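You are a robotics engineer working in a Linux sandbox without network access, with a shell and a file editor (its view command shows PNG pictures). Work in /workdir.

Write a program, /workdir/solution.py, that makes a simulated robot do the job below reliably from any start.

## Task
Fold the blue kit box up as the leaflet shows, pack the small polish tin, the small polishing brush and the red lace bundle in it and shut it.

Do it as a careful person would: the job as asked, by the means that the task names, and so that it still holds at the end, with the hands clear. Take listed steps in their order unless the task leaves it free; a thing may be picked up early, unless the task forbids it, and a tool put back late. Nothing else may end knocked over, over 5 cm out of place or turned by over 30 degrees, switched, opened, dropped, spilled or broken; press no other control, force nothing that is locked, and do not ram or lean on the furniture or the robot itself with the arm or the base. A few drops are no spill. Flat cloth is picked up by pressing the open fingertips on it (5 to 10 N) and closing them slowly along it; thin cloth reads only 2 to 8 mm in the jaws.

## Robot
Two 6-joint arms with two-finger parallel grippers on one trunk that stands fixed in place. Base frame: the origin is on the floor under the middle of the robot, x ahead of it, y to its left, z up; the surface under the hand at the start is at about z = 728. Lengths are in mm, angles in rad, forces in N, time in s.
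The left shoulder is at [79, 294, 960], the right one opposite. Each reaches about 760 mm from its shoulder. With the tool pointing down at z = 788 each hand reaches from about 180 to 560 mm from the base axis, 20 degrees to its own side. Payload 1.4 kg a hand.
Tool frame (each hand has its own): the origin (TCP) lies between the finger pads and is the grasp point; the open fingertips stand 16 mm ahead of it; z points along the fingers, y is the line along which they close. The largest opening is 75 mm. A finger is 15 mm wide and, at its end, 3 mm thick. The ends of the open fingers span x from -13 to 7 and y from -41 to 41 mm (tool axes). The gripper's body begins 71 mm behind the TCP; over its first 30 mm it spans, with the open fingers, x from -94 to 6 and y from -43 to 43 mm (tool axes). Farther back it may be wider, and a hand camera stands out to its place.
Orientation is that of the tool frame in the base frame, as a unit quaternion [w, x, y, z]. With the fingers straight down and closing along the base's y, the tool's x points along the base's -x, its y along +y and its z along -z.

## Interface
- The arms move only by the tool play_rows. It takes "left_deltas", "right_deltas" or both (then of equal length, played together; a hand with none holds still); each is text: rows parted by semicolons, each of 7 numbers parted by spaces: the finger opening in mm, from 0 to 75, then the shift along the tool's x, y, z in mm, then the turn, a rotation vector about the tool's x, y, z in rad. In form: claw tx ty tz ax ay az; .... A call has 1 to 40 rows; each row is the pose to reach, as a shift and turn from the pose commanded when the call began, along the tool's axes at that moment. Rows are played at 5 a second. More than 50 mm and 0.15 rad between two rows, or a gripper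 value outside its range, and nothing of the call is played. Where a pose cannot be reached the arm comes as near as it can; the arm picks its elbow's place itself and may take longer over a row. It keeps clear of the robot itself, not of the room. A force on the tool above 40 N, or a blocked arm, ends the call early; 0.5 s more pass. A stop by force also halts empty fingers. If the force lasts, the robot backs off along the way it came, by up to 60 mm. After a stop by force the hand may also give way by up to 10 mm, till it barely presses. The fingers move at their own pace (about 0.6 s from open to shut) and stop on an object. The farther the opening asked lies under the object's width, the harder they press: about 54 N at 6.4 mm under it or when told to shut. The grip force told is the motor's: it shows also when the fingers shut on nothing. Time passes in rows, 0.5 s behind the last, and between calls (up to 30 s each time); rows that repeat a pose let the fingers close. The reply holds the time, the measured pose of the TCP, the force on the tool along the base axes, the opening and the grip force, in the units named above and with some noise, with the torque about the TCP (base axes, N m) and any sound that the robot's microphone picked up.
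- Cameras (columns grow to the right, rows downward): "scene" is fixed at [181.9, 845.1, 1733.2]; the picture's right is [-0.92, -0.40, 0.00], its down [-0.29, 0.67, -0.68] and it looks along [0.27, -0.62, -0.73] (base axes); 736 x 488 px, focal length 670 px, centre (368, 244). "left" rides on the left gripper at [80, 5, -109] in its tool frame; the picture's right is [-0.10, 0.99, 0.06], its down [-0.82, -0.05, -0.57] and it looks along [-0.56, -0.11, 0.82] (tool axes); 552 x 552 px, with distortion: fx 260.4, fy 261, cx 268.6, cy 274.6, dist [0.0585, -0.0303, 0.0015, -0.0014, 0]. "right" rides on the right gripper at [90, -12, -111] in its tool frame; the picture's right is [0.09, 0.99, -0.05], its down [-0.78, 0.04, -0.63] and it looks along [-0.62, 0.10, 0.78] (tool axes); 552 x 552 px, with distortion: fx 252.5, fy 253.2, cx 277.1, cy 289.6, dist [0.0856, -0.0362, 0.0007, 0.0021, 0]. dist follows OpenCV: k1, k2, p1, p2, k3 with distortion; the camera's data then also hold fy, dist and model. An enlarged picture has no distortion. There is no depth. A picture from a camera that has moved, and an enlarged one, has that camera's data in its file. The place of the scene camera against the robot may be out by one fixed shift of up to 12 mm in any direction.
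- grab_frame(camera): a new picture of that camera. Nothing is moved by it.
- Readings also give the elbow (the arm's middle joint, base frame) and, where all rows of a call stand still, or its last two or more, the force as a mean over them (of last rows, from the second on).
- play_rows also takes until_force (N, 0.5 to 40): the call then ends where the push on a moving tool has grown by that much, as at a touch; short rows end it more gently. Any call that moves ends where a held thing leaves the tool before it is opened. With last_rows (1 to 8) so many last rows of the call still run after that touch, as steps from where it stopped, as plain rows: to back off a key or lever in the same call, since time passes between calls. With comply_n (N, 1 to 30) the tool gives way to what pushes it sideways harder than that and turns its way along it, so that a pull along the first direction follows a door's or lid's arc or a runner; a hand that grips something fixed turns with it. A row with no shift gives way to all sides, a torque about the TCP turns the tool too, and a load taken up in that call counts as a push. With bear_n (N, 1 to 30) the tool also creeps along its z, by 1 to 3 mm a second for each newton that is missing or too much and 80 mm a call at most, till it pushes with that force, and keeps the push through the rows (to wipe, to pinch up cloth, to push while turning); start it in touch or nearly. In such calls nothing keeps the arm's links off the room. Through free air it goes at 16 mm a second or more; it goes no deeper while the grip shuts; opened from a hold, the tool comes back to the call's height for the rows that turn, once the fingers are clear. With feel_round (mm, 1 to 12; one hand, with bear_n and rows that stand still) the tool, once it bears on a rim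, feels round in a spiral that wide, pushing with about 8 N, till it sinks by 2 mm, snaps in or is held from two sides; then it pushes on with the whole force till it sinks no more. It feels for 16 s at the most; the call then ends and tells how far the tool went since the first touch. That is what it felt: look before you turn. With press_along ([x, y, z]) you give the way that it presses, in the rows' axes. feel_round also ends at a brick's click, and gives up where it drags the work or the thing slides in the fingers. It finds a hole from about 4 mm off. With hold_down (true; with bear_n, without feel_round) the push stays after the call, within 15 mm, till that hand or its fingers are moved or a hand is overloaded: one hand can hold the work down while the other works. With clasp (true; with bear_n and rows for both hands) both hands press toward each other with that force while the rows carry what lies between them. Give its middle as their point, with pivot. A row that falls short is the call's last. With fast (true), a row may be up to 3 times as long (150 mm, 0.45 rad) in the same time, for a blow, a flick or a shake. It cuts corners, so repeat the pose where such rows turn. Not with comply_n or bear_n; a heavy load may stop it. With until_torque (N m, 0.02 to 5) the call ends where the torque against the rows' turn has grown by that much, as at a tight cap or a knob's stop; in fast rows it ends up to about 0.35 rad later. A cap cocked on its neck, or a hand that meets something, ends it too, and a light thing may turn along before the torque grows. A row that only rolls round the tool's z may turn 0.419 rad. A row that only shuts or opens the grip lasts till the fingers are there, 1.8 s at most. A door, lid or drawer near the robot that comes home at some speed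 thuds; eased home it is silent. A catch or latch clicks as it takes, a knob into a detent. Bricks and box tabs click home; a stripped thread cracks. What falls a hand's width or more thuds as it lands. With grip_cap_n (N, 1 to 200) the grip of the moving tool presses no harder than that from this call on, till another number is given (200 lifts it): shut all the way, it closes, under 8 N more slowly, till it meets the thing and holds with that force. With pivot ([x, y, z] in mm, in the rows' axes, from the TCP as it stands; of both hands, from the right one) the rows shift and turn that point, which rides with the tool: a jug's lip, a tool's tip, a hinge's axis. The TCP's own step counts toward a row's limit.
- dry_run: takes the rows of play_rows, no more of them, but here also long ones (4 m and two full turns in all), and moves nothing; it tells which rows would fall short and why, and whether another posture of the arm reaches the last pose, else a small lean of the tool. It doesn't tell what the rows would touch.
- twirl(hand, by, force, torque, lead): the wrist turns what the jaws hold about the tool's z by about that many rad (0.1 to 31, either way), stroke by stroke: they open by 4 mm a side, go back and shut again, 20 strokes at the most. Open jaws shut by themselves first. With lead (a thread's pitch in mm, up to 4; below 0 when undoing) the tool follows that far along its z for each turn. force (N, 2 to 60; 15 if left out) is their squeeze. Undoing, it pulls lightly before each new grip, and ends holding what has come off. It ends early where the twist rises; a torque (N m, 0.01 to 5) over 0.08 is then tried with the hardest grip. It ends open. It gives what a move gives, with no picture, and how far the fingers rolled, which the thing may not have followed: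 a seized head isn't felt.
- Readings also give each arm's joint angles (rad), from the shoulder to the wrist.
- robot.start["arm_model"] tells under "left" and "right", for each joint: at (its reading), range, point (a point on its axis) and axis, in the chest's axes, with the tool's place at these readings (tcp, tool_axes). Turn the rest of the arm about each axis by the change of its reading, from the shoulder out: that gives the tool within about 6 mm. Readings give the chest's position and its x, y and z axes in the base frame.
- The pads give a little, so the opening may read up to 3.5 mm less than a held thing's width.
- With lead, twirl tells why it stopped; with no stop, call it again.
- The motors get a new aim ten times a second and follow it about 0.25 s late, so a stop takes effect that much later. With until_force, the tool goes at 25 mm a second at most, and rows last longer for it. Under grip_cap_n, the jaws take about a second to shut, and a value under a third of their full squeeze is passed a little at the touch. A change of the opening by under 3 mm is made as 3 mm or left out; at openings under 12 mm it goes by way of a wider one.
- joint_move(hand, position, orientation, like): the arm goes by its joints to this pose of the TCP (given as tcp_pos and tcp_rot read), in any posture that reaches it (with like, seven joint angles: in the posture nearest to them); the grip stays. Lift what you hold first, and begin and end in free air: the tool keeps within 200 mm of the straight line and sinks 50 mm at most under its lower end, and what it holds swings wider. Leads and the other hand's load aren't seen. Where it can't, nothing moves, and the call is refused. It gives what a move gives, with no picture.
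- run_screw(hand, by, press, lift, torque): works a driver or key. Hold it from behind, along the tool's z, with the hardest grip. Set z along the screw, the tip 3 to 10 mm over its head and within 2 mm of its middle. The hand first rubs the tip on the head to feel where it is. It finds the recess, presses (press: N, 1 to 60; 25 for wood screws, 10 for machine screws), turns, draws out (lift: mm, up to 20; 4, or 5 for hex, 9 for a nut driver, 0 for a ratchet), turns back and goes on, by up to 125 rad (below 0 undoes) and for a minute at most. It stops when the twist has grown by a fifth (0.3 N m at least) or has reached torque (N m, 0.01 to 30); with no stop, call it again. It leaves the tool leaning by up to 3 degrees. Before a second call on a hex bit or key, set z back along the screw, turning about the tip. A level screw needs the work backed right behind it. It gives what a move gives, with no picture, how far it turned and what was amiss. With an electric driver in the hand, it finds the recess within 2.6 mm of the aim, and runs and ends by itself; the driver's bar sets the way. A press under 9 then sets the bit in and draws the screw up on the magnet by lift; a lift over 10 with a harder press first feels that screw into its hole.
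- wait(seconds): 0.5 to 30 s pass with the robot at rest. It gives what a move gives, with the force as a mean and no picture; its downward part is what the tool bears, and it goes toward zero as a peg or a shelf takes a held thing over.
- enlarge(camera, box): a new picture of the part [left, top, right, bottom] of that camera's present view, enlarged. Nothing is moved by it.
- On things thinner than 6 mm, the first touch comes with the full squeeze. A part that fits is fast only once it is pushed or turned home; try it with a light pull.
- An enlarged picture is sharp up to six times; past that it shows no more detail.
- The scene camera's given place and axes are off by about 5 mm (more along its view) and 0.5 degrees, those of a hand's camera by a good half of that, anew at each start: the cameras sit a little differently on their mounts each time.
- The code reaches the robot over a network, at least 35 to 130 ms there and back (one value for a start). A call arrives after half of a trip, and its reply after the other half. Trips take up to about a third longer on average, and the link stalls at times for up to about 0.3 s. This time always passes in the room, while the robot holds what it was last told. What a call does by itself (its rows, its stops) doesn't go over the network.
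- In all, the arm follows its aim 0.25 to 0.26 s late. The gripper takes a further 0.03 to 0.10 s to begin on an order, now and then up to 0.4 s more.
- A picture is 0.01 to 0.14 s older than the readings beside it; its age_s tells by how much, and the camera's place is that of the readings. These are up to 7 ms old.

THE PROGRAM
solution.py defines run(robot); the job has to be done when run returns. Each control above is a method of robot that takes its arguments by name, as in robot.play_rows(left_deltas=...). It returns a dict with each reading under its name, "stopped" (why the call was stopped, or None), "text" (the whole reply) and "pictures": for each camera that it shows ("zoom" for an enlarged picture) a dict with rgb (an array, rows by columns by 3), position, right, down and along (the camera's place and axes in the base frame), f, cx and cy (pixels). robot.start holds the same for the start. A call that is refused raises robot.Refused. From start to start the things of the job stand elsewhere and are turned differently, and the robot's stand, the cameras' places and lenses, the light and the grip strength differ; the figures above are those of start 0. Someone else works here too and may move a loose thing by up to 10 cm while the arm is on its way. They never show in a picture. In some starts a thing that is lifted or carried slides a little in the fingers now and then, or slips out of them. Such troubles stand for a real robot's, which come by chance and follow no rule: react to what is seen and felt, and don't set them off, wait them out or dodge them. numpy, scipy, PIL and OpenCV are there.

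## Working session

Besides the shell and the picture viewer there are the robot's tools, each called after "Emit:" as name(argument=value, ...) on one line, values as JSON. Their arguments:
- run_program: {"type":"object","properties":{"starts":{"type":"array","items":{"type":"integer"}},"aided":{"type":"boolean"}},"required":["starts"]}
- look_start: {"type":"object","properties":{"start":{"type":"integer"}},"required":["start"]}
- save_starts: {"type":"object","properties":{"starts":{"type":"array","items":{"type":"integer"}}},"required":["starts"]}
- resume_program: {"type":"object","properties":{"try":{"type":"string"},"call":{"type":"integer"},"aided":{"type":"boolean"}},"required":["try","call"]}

Start 0 reads:
clock: 0.0
left_tcp_pos: [342.0, 198.4, 937.8]
left_tcp_rot: [0.002, 0.005, 1.0, 0.002]
left_force: [1.4, 0.3, -0.7]
left_wrist_torque: [-0.01, -0.04, 0.04]
left_opening: 75.1
left_grip_force: 0.2
left_joint angles: [0.307, 0.272, 0.0, 1.681, 1.185, 1.578, 0.297]
left_elbow: [147.0, 272.2, 1214.1]
right_tcp_pos: [319.8, -88.8, 938.1]
right_tcp_rot: [0.001, -0.008, 1.0, -0.001]
right_force: [0.3, -0.4, -0.6]
right_wrist_torque: [-0.02, -0.06, 0.01]
right_opening: 75.1
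right_grip_force: 0.2
right_joint angles: [0.611, 0.386, 0.0, 1.529, 1.225, 1.573, 0.593]
right_elbow: [158.2, -231.9, 1205.0]
chest position: [-0.1, 0.1, 960.1]
chest axes: [[1.0, -0.0005, 0.0], [0.0005, 1.0, 0.0], [0.0, 0.0, 1.0]]
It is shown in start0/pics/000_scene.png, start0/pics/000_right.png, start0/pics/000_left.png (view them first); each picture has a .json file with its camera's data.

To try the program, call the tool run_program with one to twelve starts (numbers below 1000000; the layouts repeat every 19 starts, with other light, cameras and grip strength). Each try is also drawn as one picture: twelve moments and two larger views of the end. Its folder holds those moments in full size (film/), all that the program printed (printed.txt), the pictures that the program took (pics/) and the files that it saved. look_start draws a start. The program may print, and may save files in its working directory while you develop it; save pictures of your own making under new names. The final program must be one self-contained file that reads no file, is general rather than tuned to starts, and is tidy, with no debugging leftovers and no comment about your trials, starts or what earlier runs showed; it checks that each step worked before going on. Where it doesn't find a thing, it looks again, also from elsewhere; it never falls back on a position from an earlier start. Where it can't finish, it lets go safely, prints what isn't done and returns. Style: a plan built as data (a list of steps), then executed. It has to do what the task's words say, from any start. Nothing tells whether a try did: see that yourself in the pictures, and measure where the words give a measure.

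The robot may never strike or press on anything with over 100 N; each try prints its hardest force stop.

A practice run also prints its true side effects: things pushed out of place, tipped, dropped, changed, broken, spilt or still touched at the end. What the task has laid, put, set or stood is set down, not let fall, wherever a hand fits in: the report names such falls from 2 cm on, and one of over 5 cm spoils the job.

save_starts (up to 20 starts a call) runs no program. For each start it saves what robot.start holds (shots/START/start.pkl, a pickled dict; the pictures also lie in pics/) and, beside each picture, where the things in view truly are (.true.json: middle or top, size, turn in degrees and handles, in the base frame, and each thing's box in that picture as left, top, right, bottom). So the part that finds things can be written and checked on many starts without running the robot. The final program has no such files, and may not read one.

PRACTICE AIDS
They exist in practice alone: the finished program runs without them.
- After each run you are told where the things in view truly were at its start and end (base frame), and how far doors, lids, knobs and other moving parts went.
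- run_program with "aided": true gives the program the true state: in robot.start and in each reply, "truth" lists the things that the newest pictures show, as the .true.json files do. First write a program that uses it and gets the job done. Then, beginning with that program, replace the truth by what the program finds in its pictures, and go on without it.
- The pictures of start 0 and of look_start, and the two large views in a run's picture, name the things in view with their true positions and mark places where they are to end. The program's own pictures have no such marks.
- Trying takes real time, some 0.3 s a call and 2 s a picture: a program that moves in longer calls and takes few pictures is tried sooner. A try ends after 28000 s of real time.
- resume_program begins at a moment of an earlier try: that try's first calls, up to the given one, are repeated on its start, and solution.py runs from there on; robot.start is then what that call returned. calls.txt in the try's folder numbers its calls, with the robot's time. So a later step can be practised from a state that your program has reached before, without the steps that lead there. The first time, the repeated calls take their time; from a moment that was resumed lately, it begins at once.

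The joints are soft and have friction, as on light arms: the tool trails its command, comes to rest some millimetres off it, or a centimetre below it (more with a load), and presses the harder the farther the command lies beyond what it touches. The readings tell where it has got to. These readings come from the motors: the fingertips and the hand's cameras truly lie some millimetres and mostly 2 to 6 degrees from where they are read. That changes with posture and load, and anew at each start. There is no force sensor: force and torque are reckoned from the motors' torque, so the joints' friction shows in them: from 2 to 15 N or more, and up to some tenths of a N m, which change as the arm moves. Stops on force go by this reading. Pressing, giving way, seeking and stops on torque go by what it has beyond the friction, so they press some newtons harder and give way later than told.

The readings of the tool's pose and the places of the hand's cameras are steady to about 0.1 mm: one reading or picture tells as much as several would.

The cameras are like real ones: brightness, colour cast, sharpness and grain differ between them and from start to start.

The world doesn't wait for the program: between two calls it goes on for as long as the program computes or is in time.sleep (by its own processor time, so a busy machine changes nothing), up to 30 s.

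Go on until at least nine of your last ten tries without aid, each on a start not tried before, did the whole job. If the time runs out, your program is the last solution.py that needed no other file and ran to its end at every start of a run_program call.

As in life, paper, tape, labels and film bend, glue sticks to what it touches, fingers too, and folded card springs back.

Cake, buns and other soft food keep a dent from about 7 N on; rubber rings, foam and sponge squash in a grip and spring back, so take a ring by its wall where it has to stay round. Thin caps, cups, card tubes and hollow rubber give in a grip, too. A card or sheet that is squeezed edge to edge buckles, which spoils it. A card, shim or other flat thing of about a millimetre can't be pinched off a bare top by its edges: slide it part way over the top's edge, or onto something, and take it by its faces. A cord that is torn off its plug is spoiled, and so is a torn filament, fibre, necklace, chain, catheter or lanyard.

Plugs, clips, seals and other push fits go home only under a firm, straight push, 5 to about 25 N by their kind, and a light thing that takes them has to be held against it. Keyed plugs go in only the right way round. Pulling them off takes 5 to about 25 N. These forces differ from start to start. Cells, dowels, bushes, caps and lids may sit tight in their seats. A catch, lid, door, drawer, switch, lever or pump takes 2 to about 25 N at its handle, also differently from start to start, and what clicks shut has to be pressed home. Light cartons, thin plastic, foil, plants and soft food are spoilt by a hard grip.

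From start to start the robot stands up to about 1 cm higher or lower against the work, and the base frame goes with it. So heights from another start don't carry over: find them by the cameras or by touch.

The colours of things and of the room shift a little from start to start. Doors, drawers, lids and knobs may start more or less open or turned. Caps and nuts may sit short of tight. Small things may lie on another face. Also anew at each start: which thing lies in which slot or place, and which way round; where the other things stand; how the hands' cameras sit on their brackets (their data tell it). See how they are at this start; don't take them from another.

```bash
cd /workdir; ls -laR . | head -50; cat start0/pics/*.json; nproc; free -g; python3 -c "import cv2, numpy, scipy; print(cv2.__version__, numpy.__version__, scipy.__version__)"
```

```text
.:
total 16
drwxr-xr-x  4 agent agent 4096 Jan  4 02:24 .
drwxr-xr-x 22 root  root  4096 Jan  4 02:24 ..
drwxr-xr-x  2 agent agent 4096 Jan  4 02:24 pics
drwxr-xr-x  3 agent agent 4096 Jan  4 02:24 start0

./pics:
total 8
drwxr-xr-x 2 agent agent 4096 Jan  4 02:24 .
drwxr-xr-x 4 agent agent 4096 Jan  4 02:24 ..

./start0:
total 12
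drwxr-xr-x 3 agent agent 4096 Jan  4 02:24 .
drwxr-xr-x 4 agent agent 4096 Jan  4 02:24 ..
drwxr-xr-x 2 agent agent 4096 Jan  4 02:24 pics

./start0/pics:
total 1352
drwxr-xr-x 2 agent agent   4096 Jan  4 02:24 .
drwxr-xr-x 3 agent agent   4096 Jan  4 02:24 ..
-rw-r--r-- 1 agent agent    274 Jan  1  1970 000_left.json
-rw-r--r-- 1 agent agent 464646 Jan  1  1970 000_left.png
-rw-r--r-- 1 agent agent    273 Jan  1  1970 000_right.json
-rw-r--r-- 1 agent agent 374935 Jan  1  1970 000_right.png
-rw-r--r-- 1 agent agent    196 Jan  1  1970 000_scene.json
-rw-r--r-- 1 agent agent 517178 Jan  1  1970 000_scene.png
{"position": [261.9, 204.3, 1046.1], "right": [0.1119, 0.992, -0.0581], "down": [0.8154, -0.0584, 0.576], "along": [0.568, -0.1118, -0.8154], "f": 260.4, "cx": 268.6, "cy": 274.6, "fy": 261.0, "dist": [0.0585, -0.0303, 0.0015, -0.0014, 0], "model": "radial", "age_s": 0.051}{"position": [229.3, -101.5, 1050.0], "right": [-0.11, 0.9925, 0.0528], "down": [0.7736, 0.0521, 0.6316], "along": [0.6242, 0.1103, -0.7735], "f": 252.5, "cx": 277.1, "cy": 289.6, "fy": 253.2, "dist": [0.0856, -0.0362, 0.0007, 0.0021, 0], "model": "radial", "age_s": 0.042}{"position": [181.9, 845.1, 1733.2], "right": [-0.9164, -0.4002, 0.0], "down": [-0.2938, 0.6726, -0.6792], "along": [0.2718, -0.6224, -0.734], "f": 670.4, "cx": 368.0, "cy": 244.0, "age_s": 0.031}2
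               total        used        free      shared  buff/cache   available
Mem:               3           0           3           0           0           3
Swap:              0           0           0
4.12.0 2.3.5 1.16.1
```

View /workdir/start0/pics/000_scene.png

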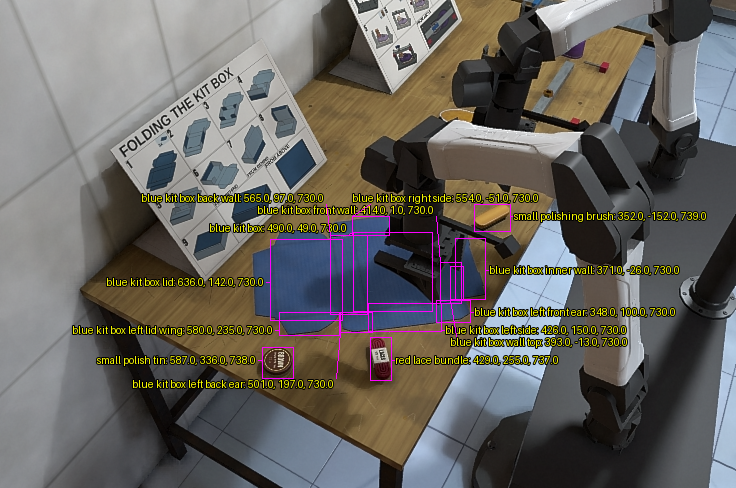

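View /workdir/start0/pics/000_right.png

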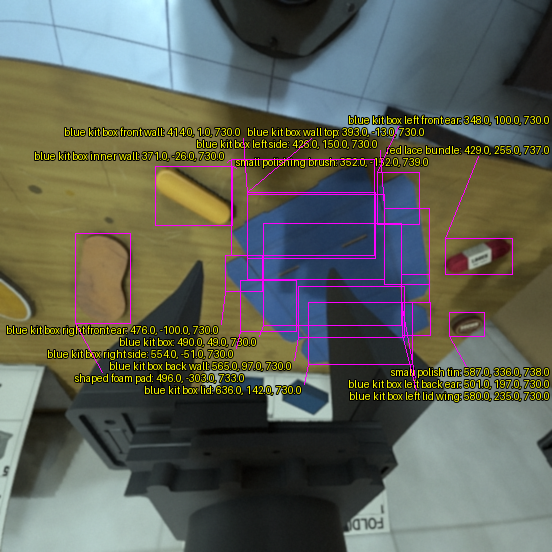

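View /workdir/start0/pics/000_left.png

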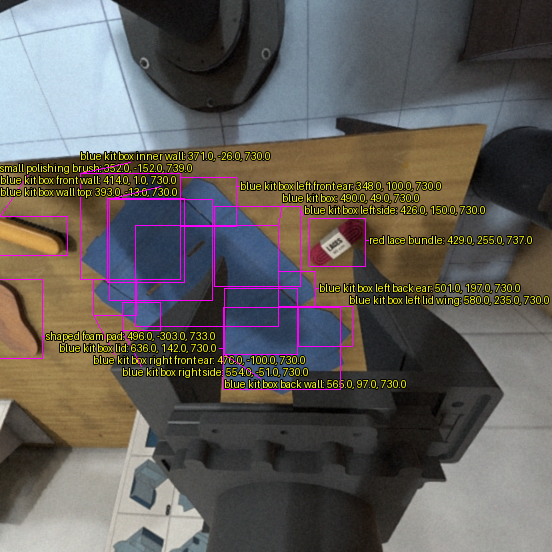

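```bash
cd /workdir; cat > solution.py <<'EOF'
import pickle
def run(robot):
    s = robot.start
    for k,v in s.items():
        if k!='pictures': print(k, v)
    r = robot.enlarge(camera="scene", box=[100,30,340,290])
    print(r.keys(), r['text'])
    for b in ([130,130,210,210],[170,90,250,170],[220,55,300,135],[150,190,240,280],[190,140,270,220],[240,90,330,190]):
        robot.enlarge(camera="scene", box=b)
    r = robot.enlarge(camera="scene", box=[240,190,520,400])
    print(dir(robot))
EOF
```

```text
(no output)
```

Emit:
run_program(starts=[0], aided=true)

```text
start 0: the program ran to its end; ended at 1 s after 8 calls; force stops 0; side effects: none; picture: runs/001_start0/film.png
truly, at the start (base frame, mm): blue kit box middle [490.0, 49.0, 730.0], turned -58.0 degrees; small polish tin middle [587.0, 336.0, 738.0], turned 116.0 degrees; small polishing brush middle [352.0, -152.0, 739.0], turned -122.0 degrees; red lace bundle middle [429.0, 255.0, 737.0], turned 124.0 degrees; blue kit box inner wall middle [371.0, -26.0, 730.0], turned to 0.0 degrees (shut 90.0, open 0.0); blue kit box left side middle [426.0, 150.0, 730.0], turned to 0.0 degrees (shut 90.0, open 0.0); blue kit box wall top middle [393.0, -13.0, 730.0], turned to -0.0 degrees (shut 90.0, open 0.0); blue kit box left front ear middle [348.0, 100.0, 730.0], turned to -0.0 degrees (shut 90.0, open 0.0); blue kit box front wall middle [414.0, 1.0, 730.0], turned to -0.0 degrees (shut 90.0, open 0.0); blue kit box left back ear middle [501.0, 197.0, 730.0], turned to 0.0 degrees (shut 90.0, open 0.0); blue kit box right front ear middle [476.0, -100.0, 730.0], turned to -0.0 degrees (shut 90.0, open 0.0); blue kit box right side middle [554.0, -51.0, 730.0], turned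 to 0.0 degrees (shut 90.0, open 0.0); blue kit box left lid wing middle [580.0, 235.0, 730.0], turned to 0.0 degrees (shut 90.0, open 0.0); blue kit box back wall middle [565.0, 97.0, 730.0], turned to -0.0 degrees (shut 90.0, open 0.0); shaped foam pad middle [496.0, -303.0, 733.0], turned -23.0 degrees; blue kit box lid middle [636.0, 142.0, 730.0], turned to -0.0 degrees (shut 90.0, open 0.0)
truly, at the end (base frame, mm): blue kit box middle [490.0, 49.0, 730.0], turned -58.0 degrees; small polish tin middle [587.0, 336.0, 738.0], turned 116.0 degrees; small polishing brush middle [352.0, -152.0, 739.0], turned -122.0 degrees; red lace bundle middle [429.0, 255.0, 737.0], turned 124.0 degrees; blue kit box inner wall middle [371.0, -26.0, 730.0], turned to 0.0 degrees (shut 90.0, open 0.0); blue kit box left side middle [426.0, 150.0, 730.0], turned to 0.0 degrees (shut 90.0, open 0.0); blue kit box wall top middle [393.0, -13.0, 730.0], turned to -0.0 degrees (shut 90.0, open 0.0); blue kit box left front ear middle [348.0, 100.0, 730.0], turned to -0.0 degrees (shut 90.0, open 0.0); blue kit box front wall middle [414.0, 1.0, 730.0], turned to -0.0 degrees (shut 90.0, open 0.0); blue kit box left back ear middle [501.0, 197.0, 730.0], turned to 0.0 degrees (shut 90.0, open 0.0); blue kit box right front ear middle [476.0, -100.0, 730.0], turned to -0.0 degrees (shut 90.0, open 0.0); blue kit box right side middle [554.0, -51.0, 730.0], turned to 0.0 degrees (shut 90.0, open 0.0); blue kit box left lid wing middle [580.0, 235.0, 730.0], turned to 0.0 degrees (shut 90.0, open 0.0); blue kit box back wall middle [565.0, 97.0, 730.0], turned to -0.0 degrees (shut 90.0, open 0.0); shaped foam pad middle [496.0, -303.0, 733.0], turned -23.0 degrees; blue kit box lid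 middle [636.0, 142.0, 730.0], turned to -0.0 degrees (shut 90.0, open 0.0)
truly, parts that move: blue kit box inner wall turns from 90 (shut) to 0 (open) degrees: 0 at the start, 0 to 0 on the way, 0 at the end; blue kit box left side turns from 90 (shut) to 0 (open) degrees: 0 at the start, 0 to 0 on the way, 0 at the end; blue kit box wall top turns from 90 (shut) to 0 (open) degrees: -0 at the start, -0 to -0 on the way, -0 at the end; blue kit box left front ear turns from 90 (shut) to 0 (open) degrees: -0 at the start, -0 to -0 on the way, -0 at the end; blue kit box front wall turns from 90 (shut) to 0 (open) degrees: -0 at the start, -0 to -0 on the way, -0 at the end; blue kit box left back ear turns from 90 (shut) to 0 (open) degrees: 0 at the start, 0 to 0 on the way, 0 at the end; blue kit box right front ear turns from 90 (shut) to 0 (open) degrees: -0 at the start, -0 to -0 on the way, -0 at the end; blue kit box right side turns from 90 (shut) to 0 (open) degrees: 0 at the start, 0 to 0 on the way, 0 at the end
 730.0], 'now': -0.0, 'shut_open': [90.0, 0.0]}, {'name': 'shaped foam pad', 'centre': [496.0, -303.0, 733.0], 'size': [178.0, 67.0, 10.0], 'yaw': -23.0, 'tilt': 0, 'foot_top_z': [728.0, 738.0]}, {'name': 'blue kit box lid', 'centre': [636.0, 142.0, 730.0], 'moves': 'turns', 'axis': [0.54, -0.84, 0.0], 'pivot': [584.0, 109.0, 730.0], 'now': -0.0, 'shut_open': [90.0, 0.0]}]
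arm_model {'left': {'at': [0.30631, 0.27297, 0.0, 1.68128, 1.1856, 1.5776, 0.2974], 'range': [[-2.58309, 3.01942], [-1.53589, 2.05949], [0.0, 0.0], [0.03491, 3.05433], [-1.53589, 1.53589], [0.03491, 3.10669], [-2.05949, 2.05949]], 'point': [[60.0, 300.0, -40.9], [79.1, 293.9, 0.0], [79.1, 293.9, 0.0], [146.9, 272.5, 254.2], [385.0, 197.2, 218.2], [422.8, 185.3, 144.3], [385.2, 197.4, 108.9]], 'axis': [[0.0, 0.0, -1.0], [0.3016, 0.9534, 0.0], [0.0, 0.0, 0.0], [0.3016, 0.9534, 0.0], [0.3016, 0.9534, 0.0], [0.9534, -0.3016, 0.0017], [-0.0037, -0.0059, 1.0]], 'slides': [False, False, False, False, False, False, False], 'tcp': [341.7, 198.6, -22.3], 'tool_axes': [[-1.0, 0.0089, -0.0036], [0.0089, 0.9999, 0.006], [0.0037, 0.0059, -1.0]]}, 'right': {'at': [0.61034, 0.38572, 0.0, 1.52891, 1.22609, 1.57272, 0.59411], 'range': [[-2.58309, 3.01942], [-1.53589, 2.05949], [0.0, 0.0], [0.03491, 3.05433], [-1.53589, 1.53589], [0.03491, 3.10669], [-2.05949, 2.05949]], 'point': [[60.0, -300.0, -40.9], [76.4, -288.5, 0.0], [76.4, -288.5, 0.0], [157.8, -231.6, 244.6], [363.4, -87.8, 218.5], [395.8, -65.1, 144.5], [363.5, -87.8, 109.2]], 'axis': [[0.0, 0.0, 1.0], [-0.5732, 0.8194, 0.0], [0.0, 0.0, 0.0], [-0.5732, 0.8194, 0.0], [-0.5732, 0.8194, 0.0], [-0.8194, -0.5732, -0.0009], [0.0018, -0.001, -1.0]], 'slides': [False, False, False, False, False, False, False], 'tcp': [319.7, -88.6, -21.9], 'tool_axes': [[-0.9999, -0.0163, -0.0018], [-0.0163, 0.9999, -0.001], [0.0018, -0.001, -1.0]]}}
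dict_keys(['stopped', 'text', '1.88 times; it has an f, cx and cy of its own', 'truth', 'pictures']) 1.88 times; it has an f, cx and cy of its own
['Refused', '__class__', '__copy__', '__deepcopy__', '__delattr__', '__dict__', '__dir__', '__doc__', '__eq__', '__firstlineno__', '__format__', '__ge__', '__getattr__', '__getattribute__', '__getstate__', '__gt__', '__hash__', '__init__', '__init_subclass__', '__le__', '__lt__', '__module__', '__ne__', '__new__', '__reduce__', '__reduce_ex__', '__repr__', '__setattr__', '__sizeof__', '__static_attributes__', '__str__', '__subclasshook__', '__weakref__', '_answer', '_n', 'start']
```

Emit:
save_starts(starts=[0,1,2,3,4,5,6,7,8,9,10,11,12,13,14,15,16,17,18])

```text
shots/0: start.pkl, pics/000_scene.true.json, pics/000_right.true.json, pics/000_left.true.json
shots/1: start.pkl, pics/000_scene.true.json, pics/000_right.true.json, pics/000_left.true.json
shots/2: start.pkl, pics/000_scene.true.json, pics/000_right.true.json, pics/000_left.true.json
shots/3: start.pkl, pics/000_scene.true.json, pics/000_right.true.json, pics/000_left.true.json
shots/4: start.pkl, pics/000_scene.true.json, pics/000_right.true.json, pics/000_left.true.json
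shots/5: start.pkl, pics/000_scene.true.json, pics/000_right.true.json, pics/000_left.true.json
shots/6: start.pkl, pics/000_scene.true.json, pics/000_right.true.json, pics/000_left.true.json
shots/7: start.pkl, pics/000_scene.true.json, pics/000_right.true.json, pics/000_left.true.json
shots/8: start.pkl, pics/000_scene.true.json, pics/000_right.true.json, pics/000_left.true.json
shots/9: start.pkl, pics/000_scene.true.json, pics/000_right.true.json, pics/000_left.true.json
shots/10: start.pkl, pics/000_scene.true.json, pics/000_right.true.json, pics/000_left.true.json
shots/11: start.pkl, pics/000_scene.true.json, pics/000_right.true.json, pics/000_left.true.json
shots/12: start.pkl, pics/000_scene.true.json, pics/000_right.true.json, pics/000_left.true.json
shots/13: start.pkl, pics/000_scene.true.json, pics/000_right.true.json, pics/000_left.true.json
shots/14: start.pkl, pics/000_scene.true.json, pics/000_right.true.json, pics/000_left.true.json
shots/15: start.pkl, pics/000_scene.true.json, pics/000_right.true.json, pics/000_left.true.json
shots/16: start.pkl, pics/000_scene.true.json, pics/000_right.true.json, pics/000_left.true.json
shots/17: start.pkl, pics/000_scene.true.json, pics/000_right.true.json, pics/000_left.true.json
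shots/18: start.pkl, pics/000_scene.true.json, pics/000_right.true.json, pics/000_left.true.json
```

```bash
cd /workdir; ls -R runs/001_start0; cat runs/001_start0/calls.txt; python3 -c "
import json
for c in ['scene','left','right']:
  d=json.load(open(f'shots/0/pics/000_{c}.true.json'))
  print(c, type(d))
  for t in (d if isinstance(d,list) else d.items()): print(t)
" | cut -c1-420 | head -60
```

```text
runs/001_start0:
calls.txt
film
film.png
pics
printed.txt
solution.py

runs/001_start0/film:
00_0s.png
01_0s.png
02_0s.png
03_0s.png
04_0s.png
05_0s.png
06_1s.png
07_1s.png
08_1s.png
09_1s.png
10_1s.png
11_1s.png

runs/001_start0/pics:
000_left.json
000_left.png
000_right.json
000_right.png
000_scene.json
000_scene.png
001_zoom.json
001_zoom.png
002_zoom.json
002_zoom.png
003_zoom.json
003_zoom.png
004_zoom.json
004_zoom.png
005_zoom.json
005_zoom.png
006_zoom.json
006_zoom.png
007_zoom.json
007_zoom.png
008_zoom.json
008_zoom.png
1 0.1 s enlarge
2 0.1 s enlarge
3 0.2 s enlarge
4 0.3 s enlarge
5 0.4 s enlarge
6 0.5 s enlarge
7 0.6 s enlarge
8 0.6 s enlarge
scene <class 'dict'>
('time_s', 0.0)
('things', [{'name': 'blue kit box', 'centre': [490.0, 49.0, 730.0], 'size': [193.0, 133.0, 3.0], 'yaw': -58.0, 'tilt': 0, 'foot_top_z': [728.0, 731.0], 'box': [353, 232, 432, 311]}, {'name': 'small polish tin', 'centre': [587.0, 336.0, 738.0], 'size': [51.0, 51.0, 19.0], 'yaw': 116.0, 'tilt': 0, 'foot_top_z': [728.0, 747.0], 'box': [262, 347, 293, 378]}, {'name': 'small polishing brush', 'centre': [352.0, -152.0, 73
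left <class 'dict'>
('time_s', 0.0)
('things', [{'name': 'blue kit box', 'centre': [490.0, 49.0, 730.0], 'size': [193.0, 133.0, 3.0], 'yaw': -58.0, 'tilt': 0, 'foot_top_z': [728.0, 731.0], 'box': [135, 225, 278, 326]}, {'name': 'small polish tin', 'centre': [587.0, 336.0, 738.0], 'size': [51.0, 51.0, 19.0], 'yaw': 116.0, 'tilt': 0, 'foot_top_z': [728.0, 747.0]}, {'name': 'small polishing brush', 'centre': [352.0, -152.0, 739.0], 'size': [86.0, 30.0, 22
right <class 'dict'>
('time_s', 0.0)
('things', [{'name': 'blue kit box', 'centre': [490.0, 49.0, 730.0], 'size': [193.0, 133.0, 3.0], 'yaw': -58.0, 'tilt': 0, 'foot_top_z': [728.0, 731.0], 'box': [263, 223, 401, 325]}, {'name': 'small polish tin', 'centre': [587.0, 336.0, 738.0], 'size': [51.0, 51.0, 19.0], 'yaw': 116.0, 'tilt': 0, 'foot_top_z': [728.0, 747.0], 'box': [449, 312, 484, 336]}, {'name': 'small polishing brush', 'centre': [352.0, -152.0, 73
```

View /workdir/runs/001_start0/pics/001_zoom.png

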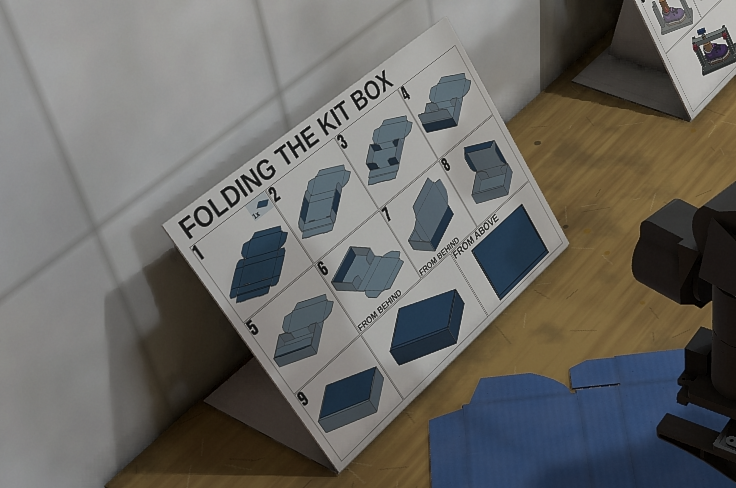

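```bash
cd /workdir; python3 -c "
import json
seen={}
for c in ['scene','left','right']:
  d=json.load(open(f'shots/0/pics/000_{c}.true.json'))
  for t in d['things']: seen[t['name']]=t
for t in seen.values(): print(t)
"
python3 -c "
from PIL import Image
ims=[Image.open(f'runs/001_start0/pics/00{i}_zoom.png') for i in range(2,8)]
print([i.size for i in ims])
W=Image.new('RGB',(3*ims[0].size[0],2*ims[0].size[1]))
for k,i in enumerate(ims): W.paste(i,((k%3)*ims[0].size[0],(k//3)*ims[0].size[1]))
W.save('/tmp/a.png')
"
```

```text
{'name': 'blue kit box', 'centre': [490.0, 49.0, 730.0], 'size': [193.0, 133.0, 3.0], 'yaw': -58.0, 'tilt': 0, 'foot_top_z': [728.0, 731.0], 'box': [263, 223, 401, 325]}
{'name': 'small polish tin', 'centre': [587.0, 336.0, 738.0], 'size': [51.0, 51.0, 19.0], 'yaw': 116.0, 'tilt': 0, 'foot_top_z': [728.0, 747.0], 'box': [449, 312, 484, 336]}
{'name': 'small polishing brush', 'centre': [352.0, -152.0, 739.0], 'size': [86.0, 30.0, 22.0], 'yaw': -122.0, 'tilt': 0, 'foot_top_z': [728.0, 750.0], 'box': [155, 166, 232, 225]}
{'name': 'red lace bundle', 'centre': [429.0, 255.0, 737.0], 'size': [80.0, 27.0, 18.0], 'yaw': 124.0, 'tilt': 0, 'foot_top_z': [728.0, 746.0], 'box': [445, 238, 512, 274]}
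{'name': 'blue kit box inner wall', 'centre': [371.0, -26.0, 730.0], 'handles': [[359.0, -34.0, 730.0]], 'moves': 'turns', 'axis': [-0.54, 0.84, 0.0], 'pivot': [390.0, -14.0, 730.0], 'now': 0.0, 'shut_open': [90.0, 0.0], 'box': [231, 159, 374, 255]}
{'name': 'blue kit box left side', 'centre': [426.0, 150.0, 730.0], 'moves': 'turns', 'axis': [0.84, 0.54, 0.0], 'pivot': [438.0, 131.0, 730.0], 'now': 0.0, 'shut_open': [90.0, 0.0], 'box': [384, 208, 429, 284]}
{'name': 'blue kit box wall top', 'centre': [393.0, -13.0, 730.0], 'moves': 'turns', 'axis': [-0.54, 0.84, 0.0], 'pivot': [396.0, -11.0, 730.0], 'now': -0.0, 'shut_open': [90.0, 0.0], 'box': [247, 192, 375, 258]}
{'name': 'blue kit box left front ear', 'centre': [348.0, 100.0, 730.0], 'handles': [[335.0, 81.0, 730.0]], 'moves': 'turns', 'axis': [-0.54, 0.84, 0.0], 'pivot': [372.0, 116.0, 730.0], 'now': -0.0, 'shut_open': [90.0, 0.0], 'box': [377, 172, 419, 224]}
{'name': 'blue kit box front wall', 'centre': [414.0, 1.0, 730.0], 'moves': 'turns', 'axis': [-0.54, 0.84, 0.0], 'pivot': [434.0, 13.0, 730.0], 'now': -0.0, 'shut_open': [90.0, 0.0], 'box': [247, 194, 384, 279]}
{'name': 'blue kit box left back ear', 'centre': [501.0, 197.0, 730.0], 'handles': [[522.0, 200.0, 730.0]], 'moves': 'turns', 'axis': [0.54, -0.84, 0.0], 'pivot': [479.0, 184.0, 730.0], 'now': 0.0, 'shut_open': [90.0, 0.0], 'box': [401, 274, 429, 302]}
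{'name': 'blue kit box right front ear', 'centre': [476.0, -100.0, 730.0], 'handles': [[455.0, -109.0, 730.0]], 'moves': 'turns', 'axis': [-0.54, 0.84, 0.0], 'pivot': [501.0, -86.0, 730.0], 'now': -0.0, 'shut_open': [90.0, 0.0], 'box': [225, 255, 262, 291]}
{'name': 'blue kit box right side', 'centre': [554.0, -51.0, 730.0], 'moves': 'turns', 'axis': [-0.84, -0.54, 0.0], 'pivot': [541.0, -32.0, 730.0], 'now': 0.0, 'shut_open': [90.0, 0.0], 'box': [240, 280, 296, 331]}
{'name': 'blue kit box left lid wing', 'centre': [580.0, 235.0, 730.0], 'handles': [[582.0, 251.0, 730.0]], 'moves': 'turns', 'axis': [0.84, 0.54, 0.0], 'pivot': [587.0, 220.0, 730.0], 'now': 0.0, 'shut_open': [90.0, 0.0], 'box': [402, 302, 430, 335]}
{'name': 'blue kit box back wall', 'centre': [565.0, 97.0, 730.0], 'moves': 'turns', 'axis': [0.54, -0.84, 0.0], 'pivot': [546.0, 85.0, 730.0], 'now': -0.0, 'shut_open': [90.0, 0.0], 'box': [298, 286, 404, 337]}
{'name': 'shaped foam pad', 'centre': [496.0, -303.0, 733.0], 'size': [178.0, 67.0, 10.0], 'yaw': -23.0, 'tilt': 0, 'foot_top_z': [728.0, 738.0], 'box': [75, 233, 130, 323]}
{'name': 'blue kit box lid', 'centre': [636.0, 142.0, 730.0], 'moves': 'turns', 'axis': [0.54, -0.84, 0.0], 'pivot': [584.0, 109.0, 730.0], 'now': -0.0, 'shut_open': [90.0, 0.0], 'box': [308, 302, 412, 364]}
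[(736, 488), (736, 488), (736, 488), (736, 488), (736, 488), (736, 488)]
```

View /tmp/a.png

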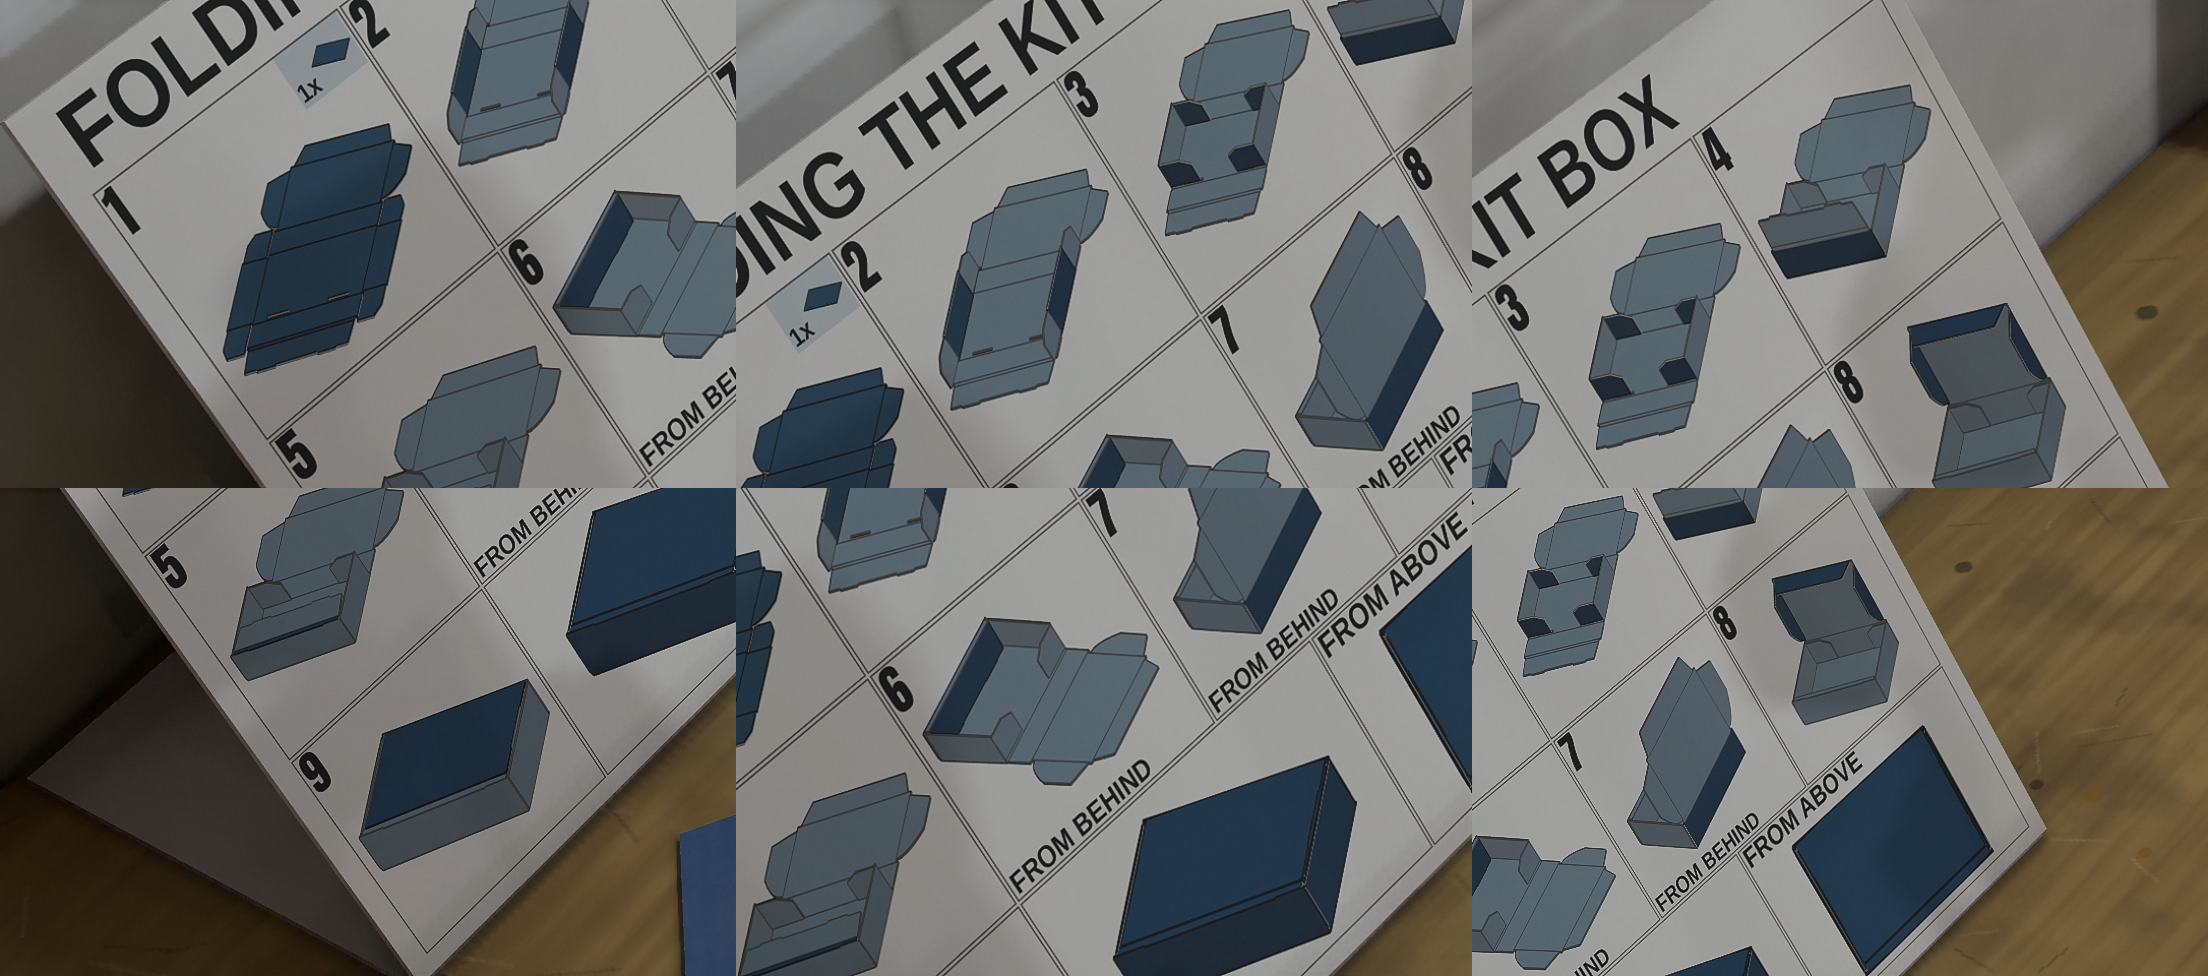

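```bash
cd /workdir; python3 -c "
import json,pickle
for s in range(19):
  seen={}
  for c in ['scene','left','right']:
    d=json.load(open(f'shots/{s}/pics/000_{c}.true.json'))
    for t in d['things']: seen[t['name']]=t
  print('---',s)
  for n,t in seen.items():
    if 'moves' not in t: print('  ',n,t['centre'],t.get('size'),t.get('yaw'),t.get('foot_top_z'), t.get('tilt'))
  print('   parts',[n.replace('blue kit box ','') for n,t in seen.items() if 'moves' in t])
  st=pickle.load(open(f'shots/{s}/start.pkl','rb'))
  print('  ',st['left_tcp_pos'],st['right_tcp_pos'],st['pictures']['scene']['position'])
"
python3 -c "
from PIL import Image
for j in range(2):
  ims=[Image.open(f'shots/{i}/pics/000_scene.png') for i in range(1+9*j,10+9*j)]
  W=Image.new('RGB',(3*ims[0].size[0],3*ims[0].size[1]))
  for k,i in enumerate(ims): W.paste(i,((k%3)*ims[0].size[0],(k//3)*ims[0].size[1]))
  W.save(f'/tmp/a{j}.png')
"
```

```text
--- 0
   blue kit box [490.0, 49.0, 730.0] [193.0, 133.0, 3.0] -58.0 [728.0, 731.0] 0
   small polish tin [587.0, 336.0, 738.0] [51.0, 51.0, 19.0] 116.0 [728.0, 747.0] 0
   small polishing brush [352.0, -152.0, 739.0] [86.0, 30.0, 22.0] -122.0 [728.0, 750.0] 0
   red lace bundle [429.0, 255.0, 737.0] [80.0, 27.0, 18.0] 124.0 [728.0, 746.0] 0
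   shaped foam pad [496.0, -303.0, 733.0] [178.0, 67.0, 10.0] -23.0 [728.0, 738.0] 0
   parts ['inner wall', 'left side', 'wall top', 'left front ear', 'front wall', 'left back ear', 'right front ear', 'right side', 'left lid wing', 'back wall', 'lid']
   [342.0, 198.4, 937.8] [319.8, -88.8, 938.1] [ 181.9  845.1 1733.2]
--- 1
   blue kit box [324.0, 42.0, 725.0] [193.0, 133.0, 3.0] -97.0 [723.0, 726.0] 0
   small polish tin [360.0, 237.0, 733.0] [51.0, 51.0, 19.0] -152.0 [723.0, 742.0] 0Traceback (most recent call last):
  File "<string>", line 10, in <module>
    if 'moves' not in t: print('  ',n,t['centre'],t.get('size'),t.get('yaw'),t.get('foot_top_z'), t.get('tilt'))
                                      ~^^^^^^^^^^
KeyError: 'centre'
```

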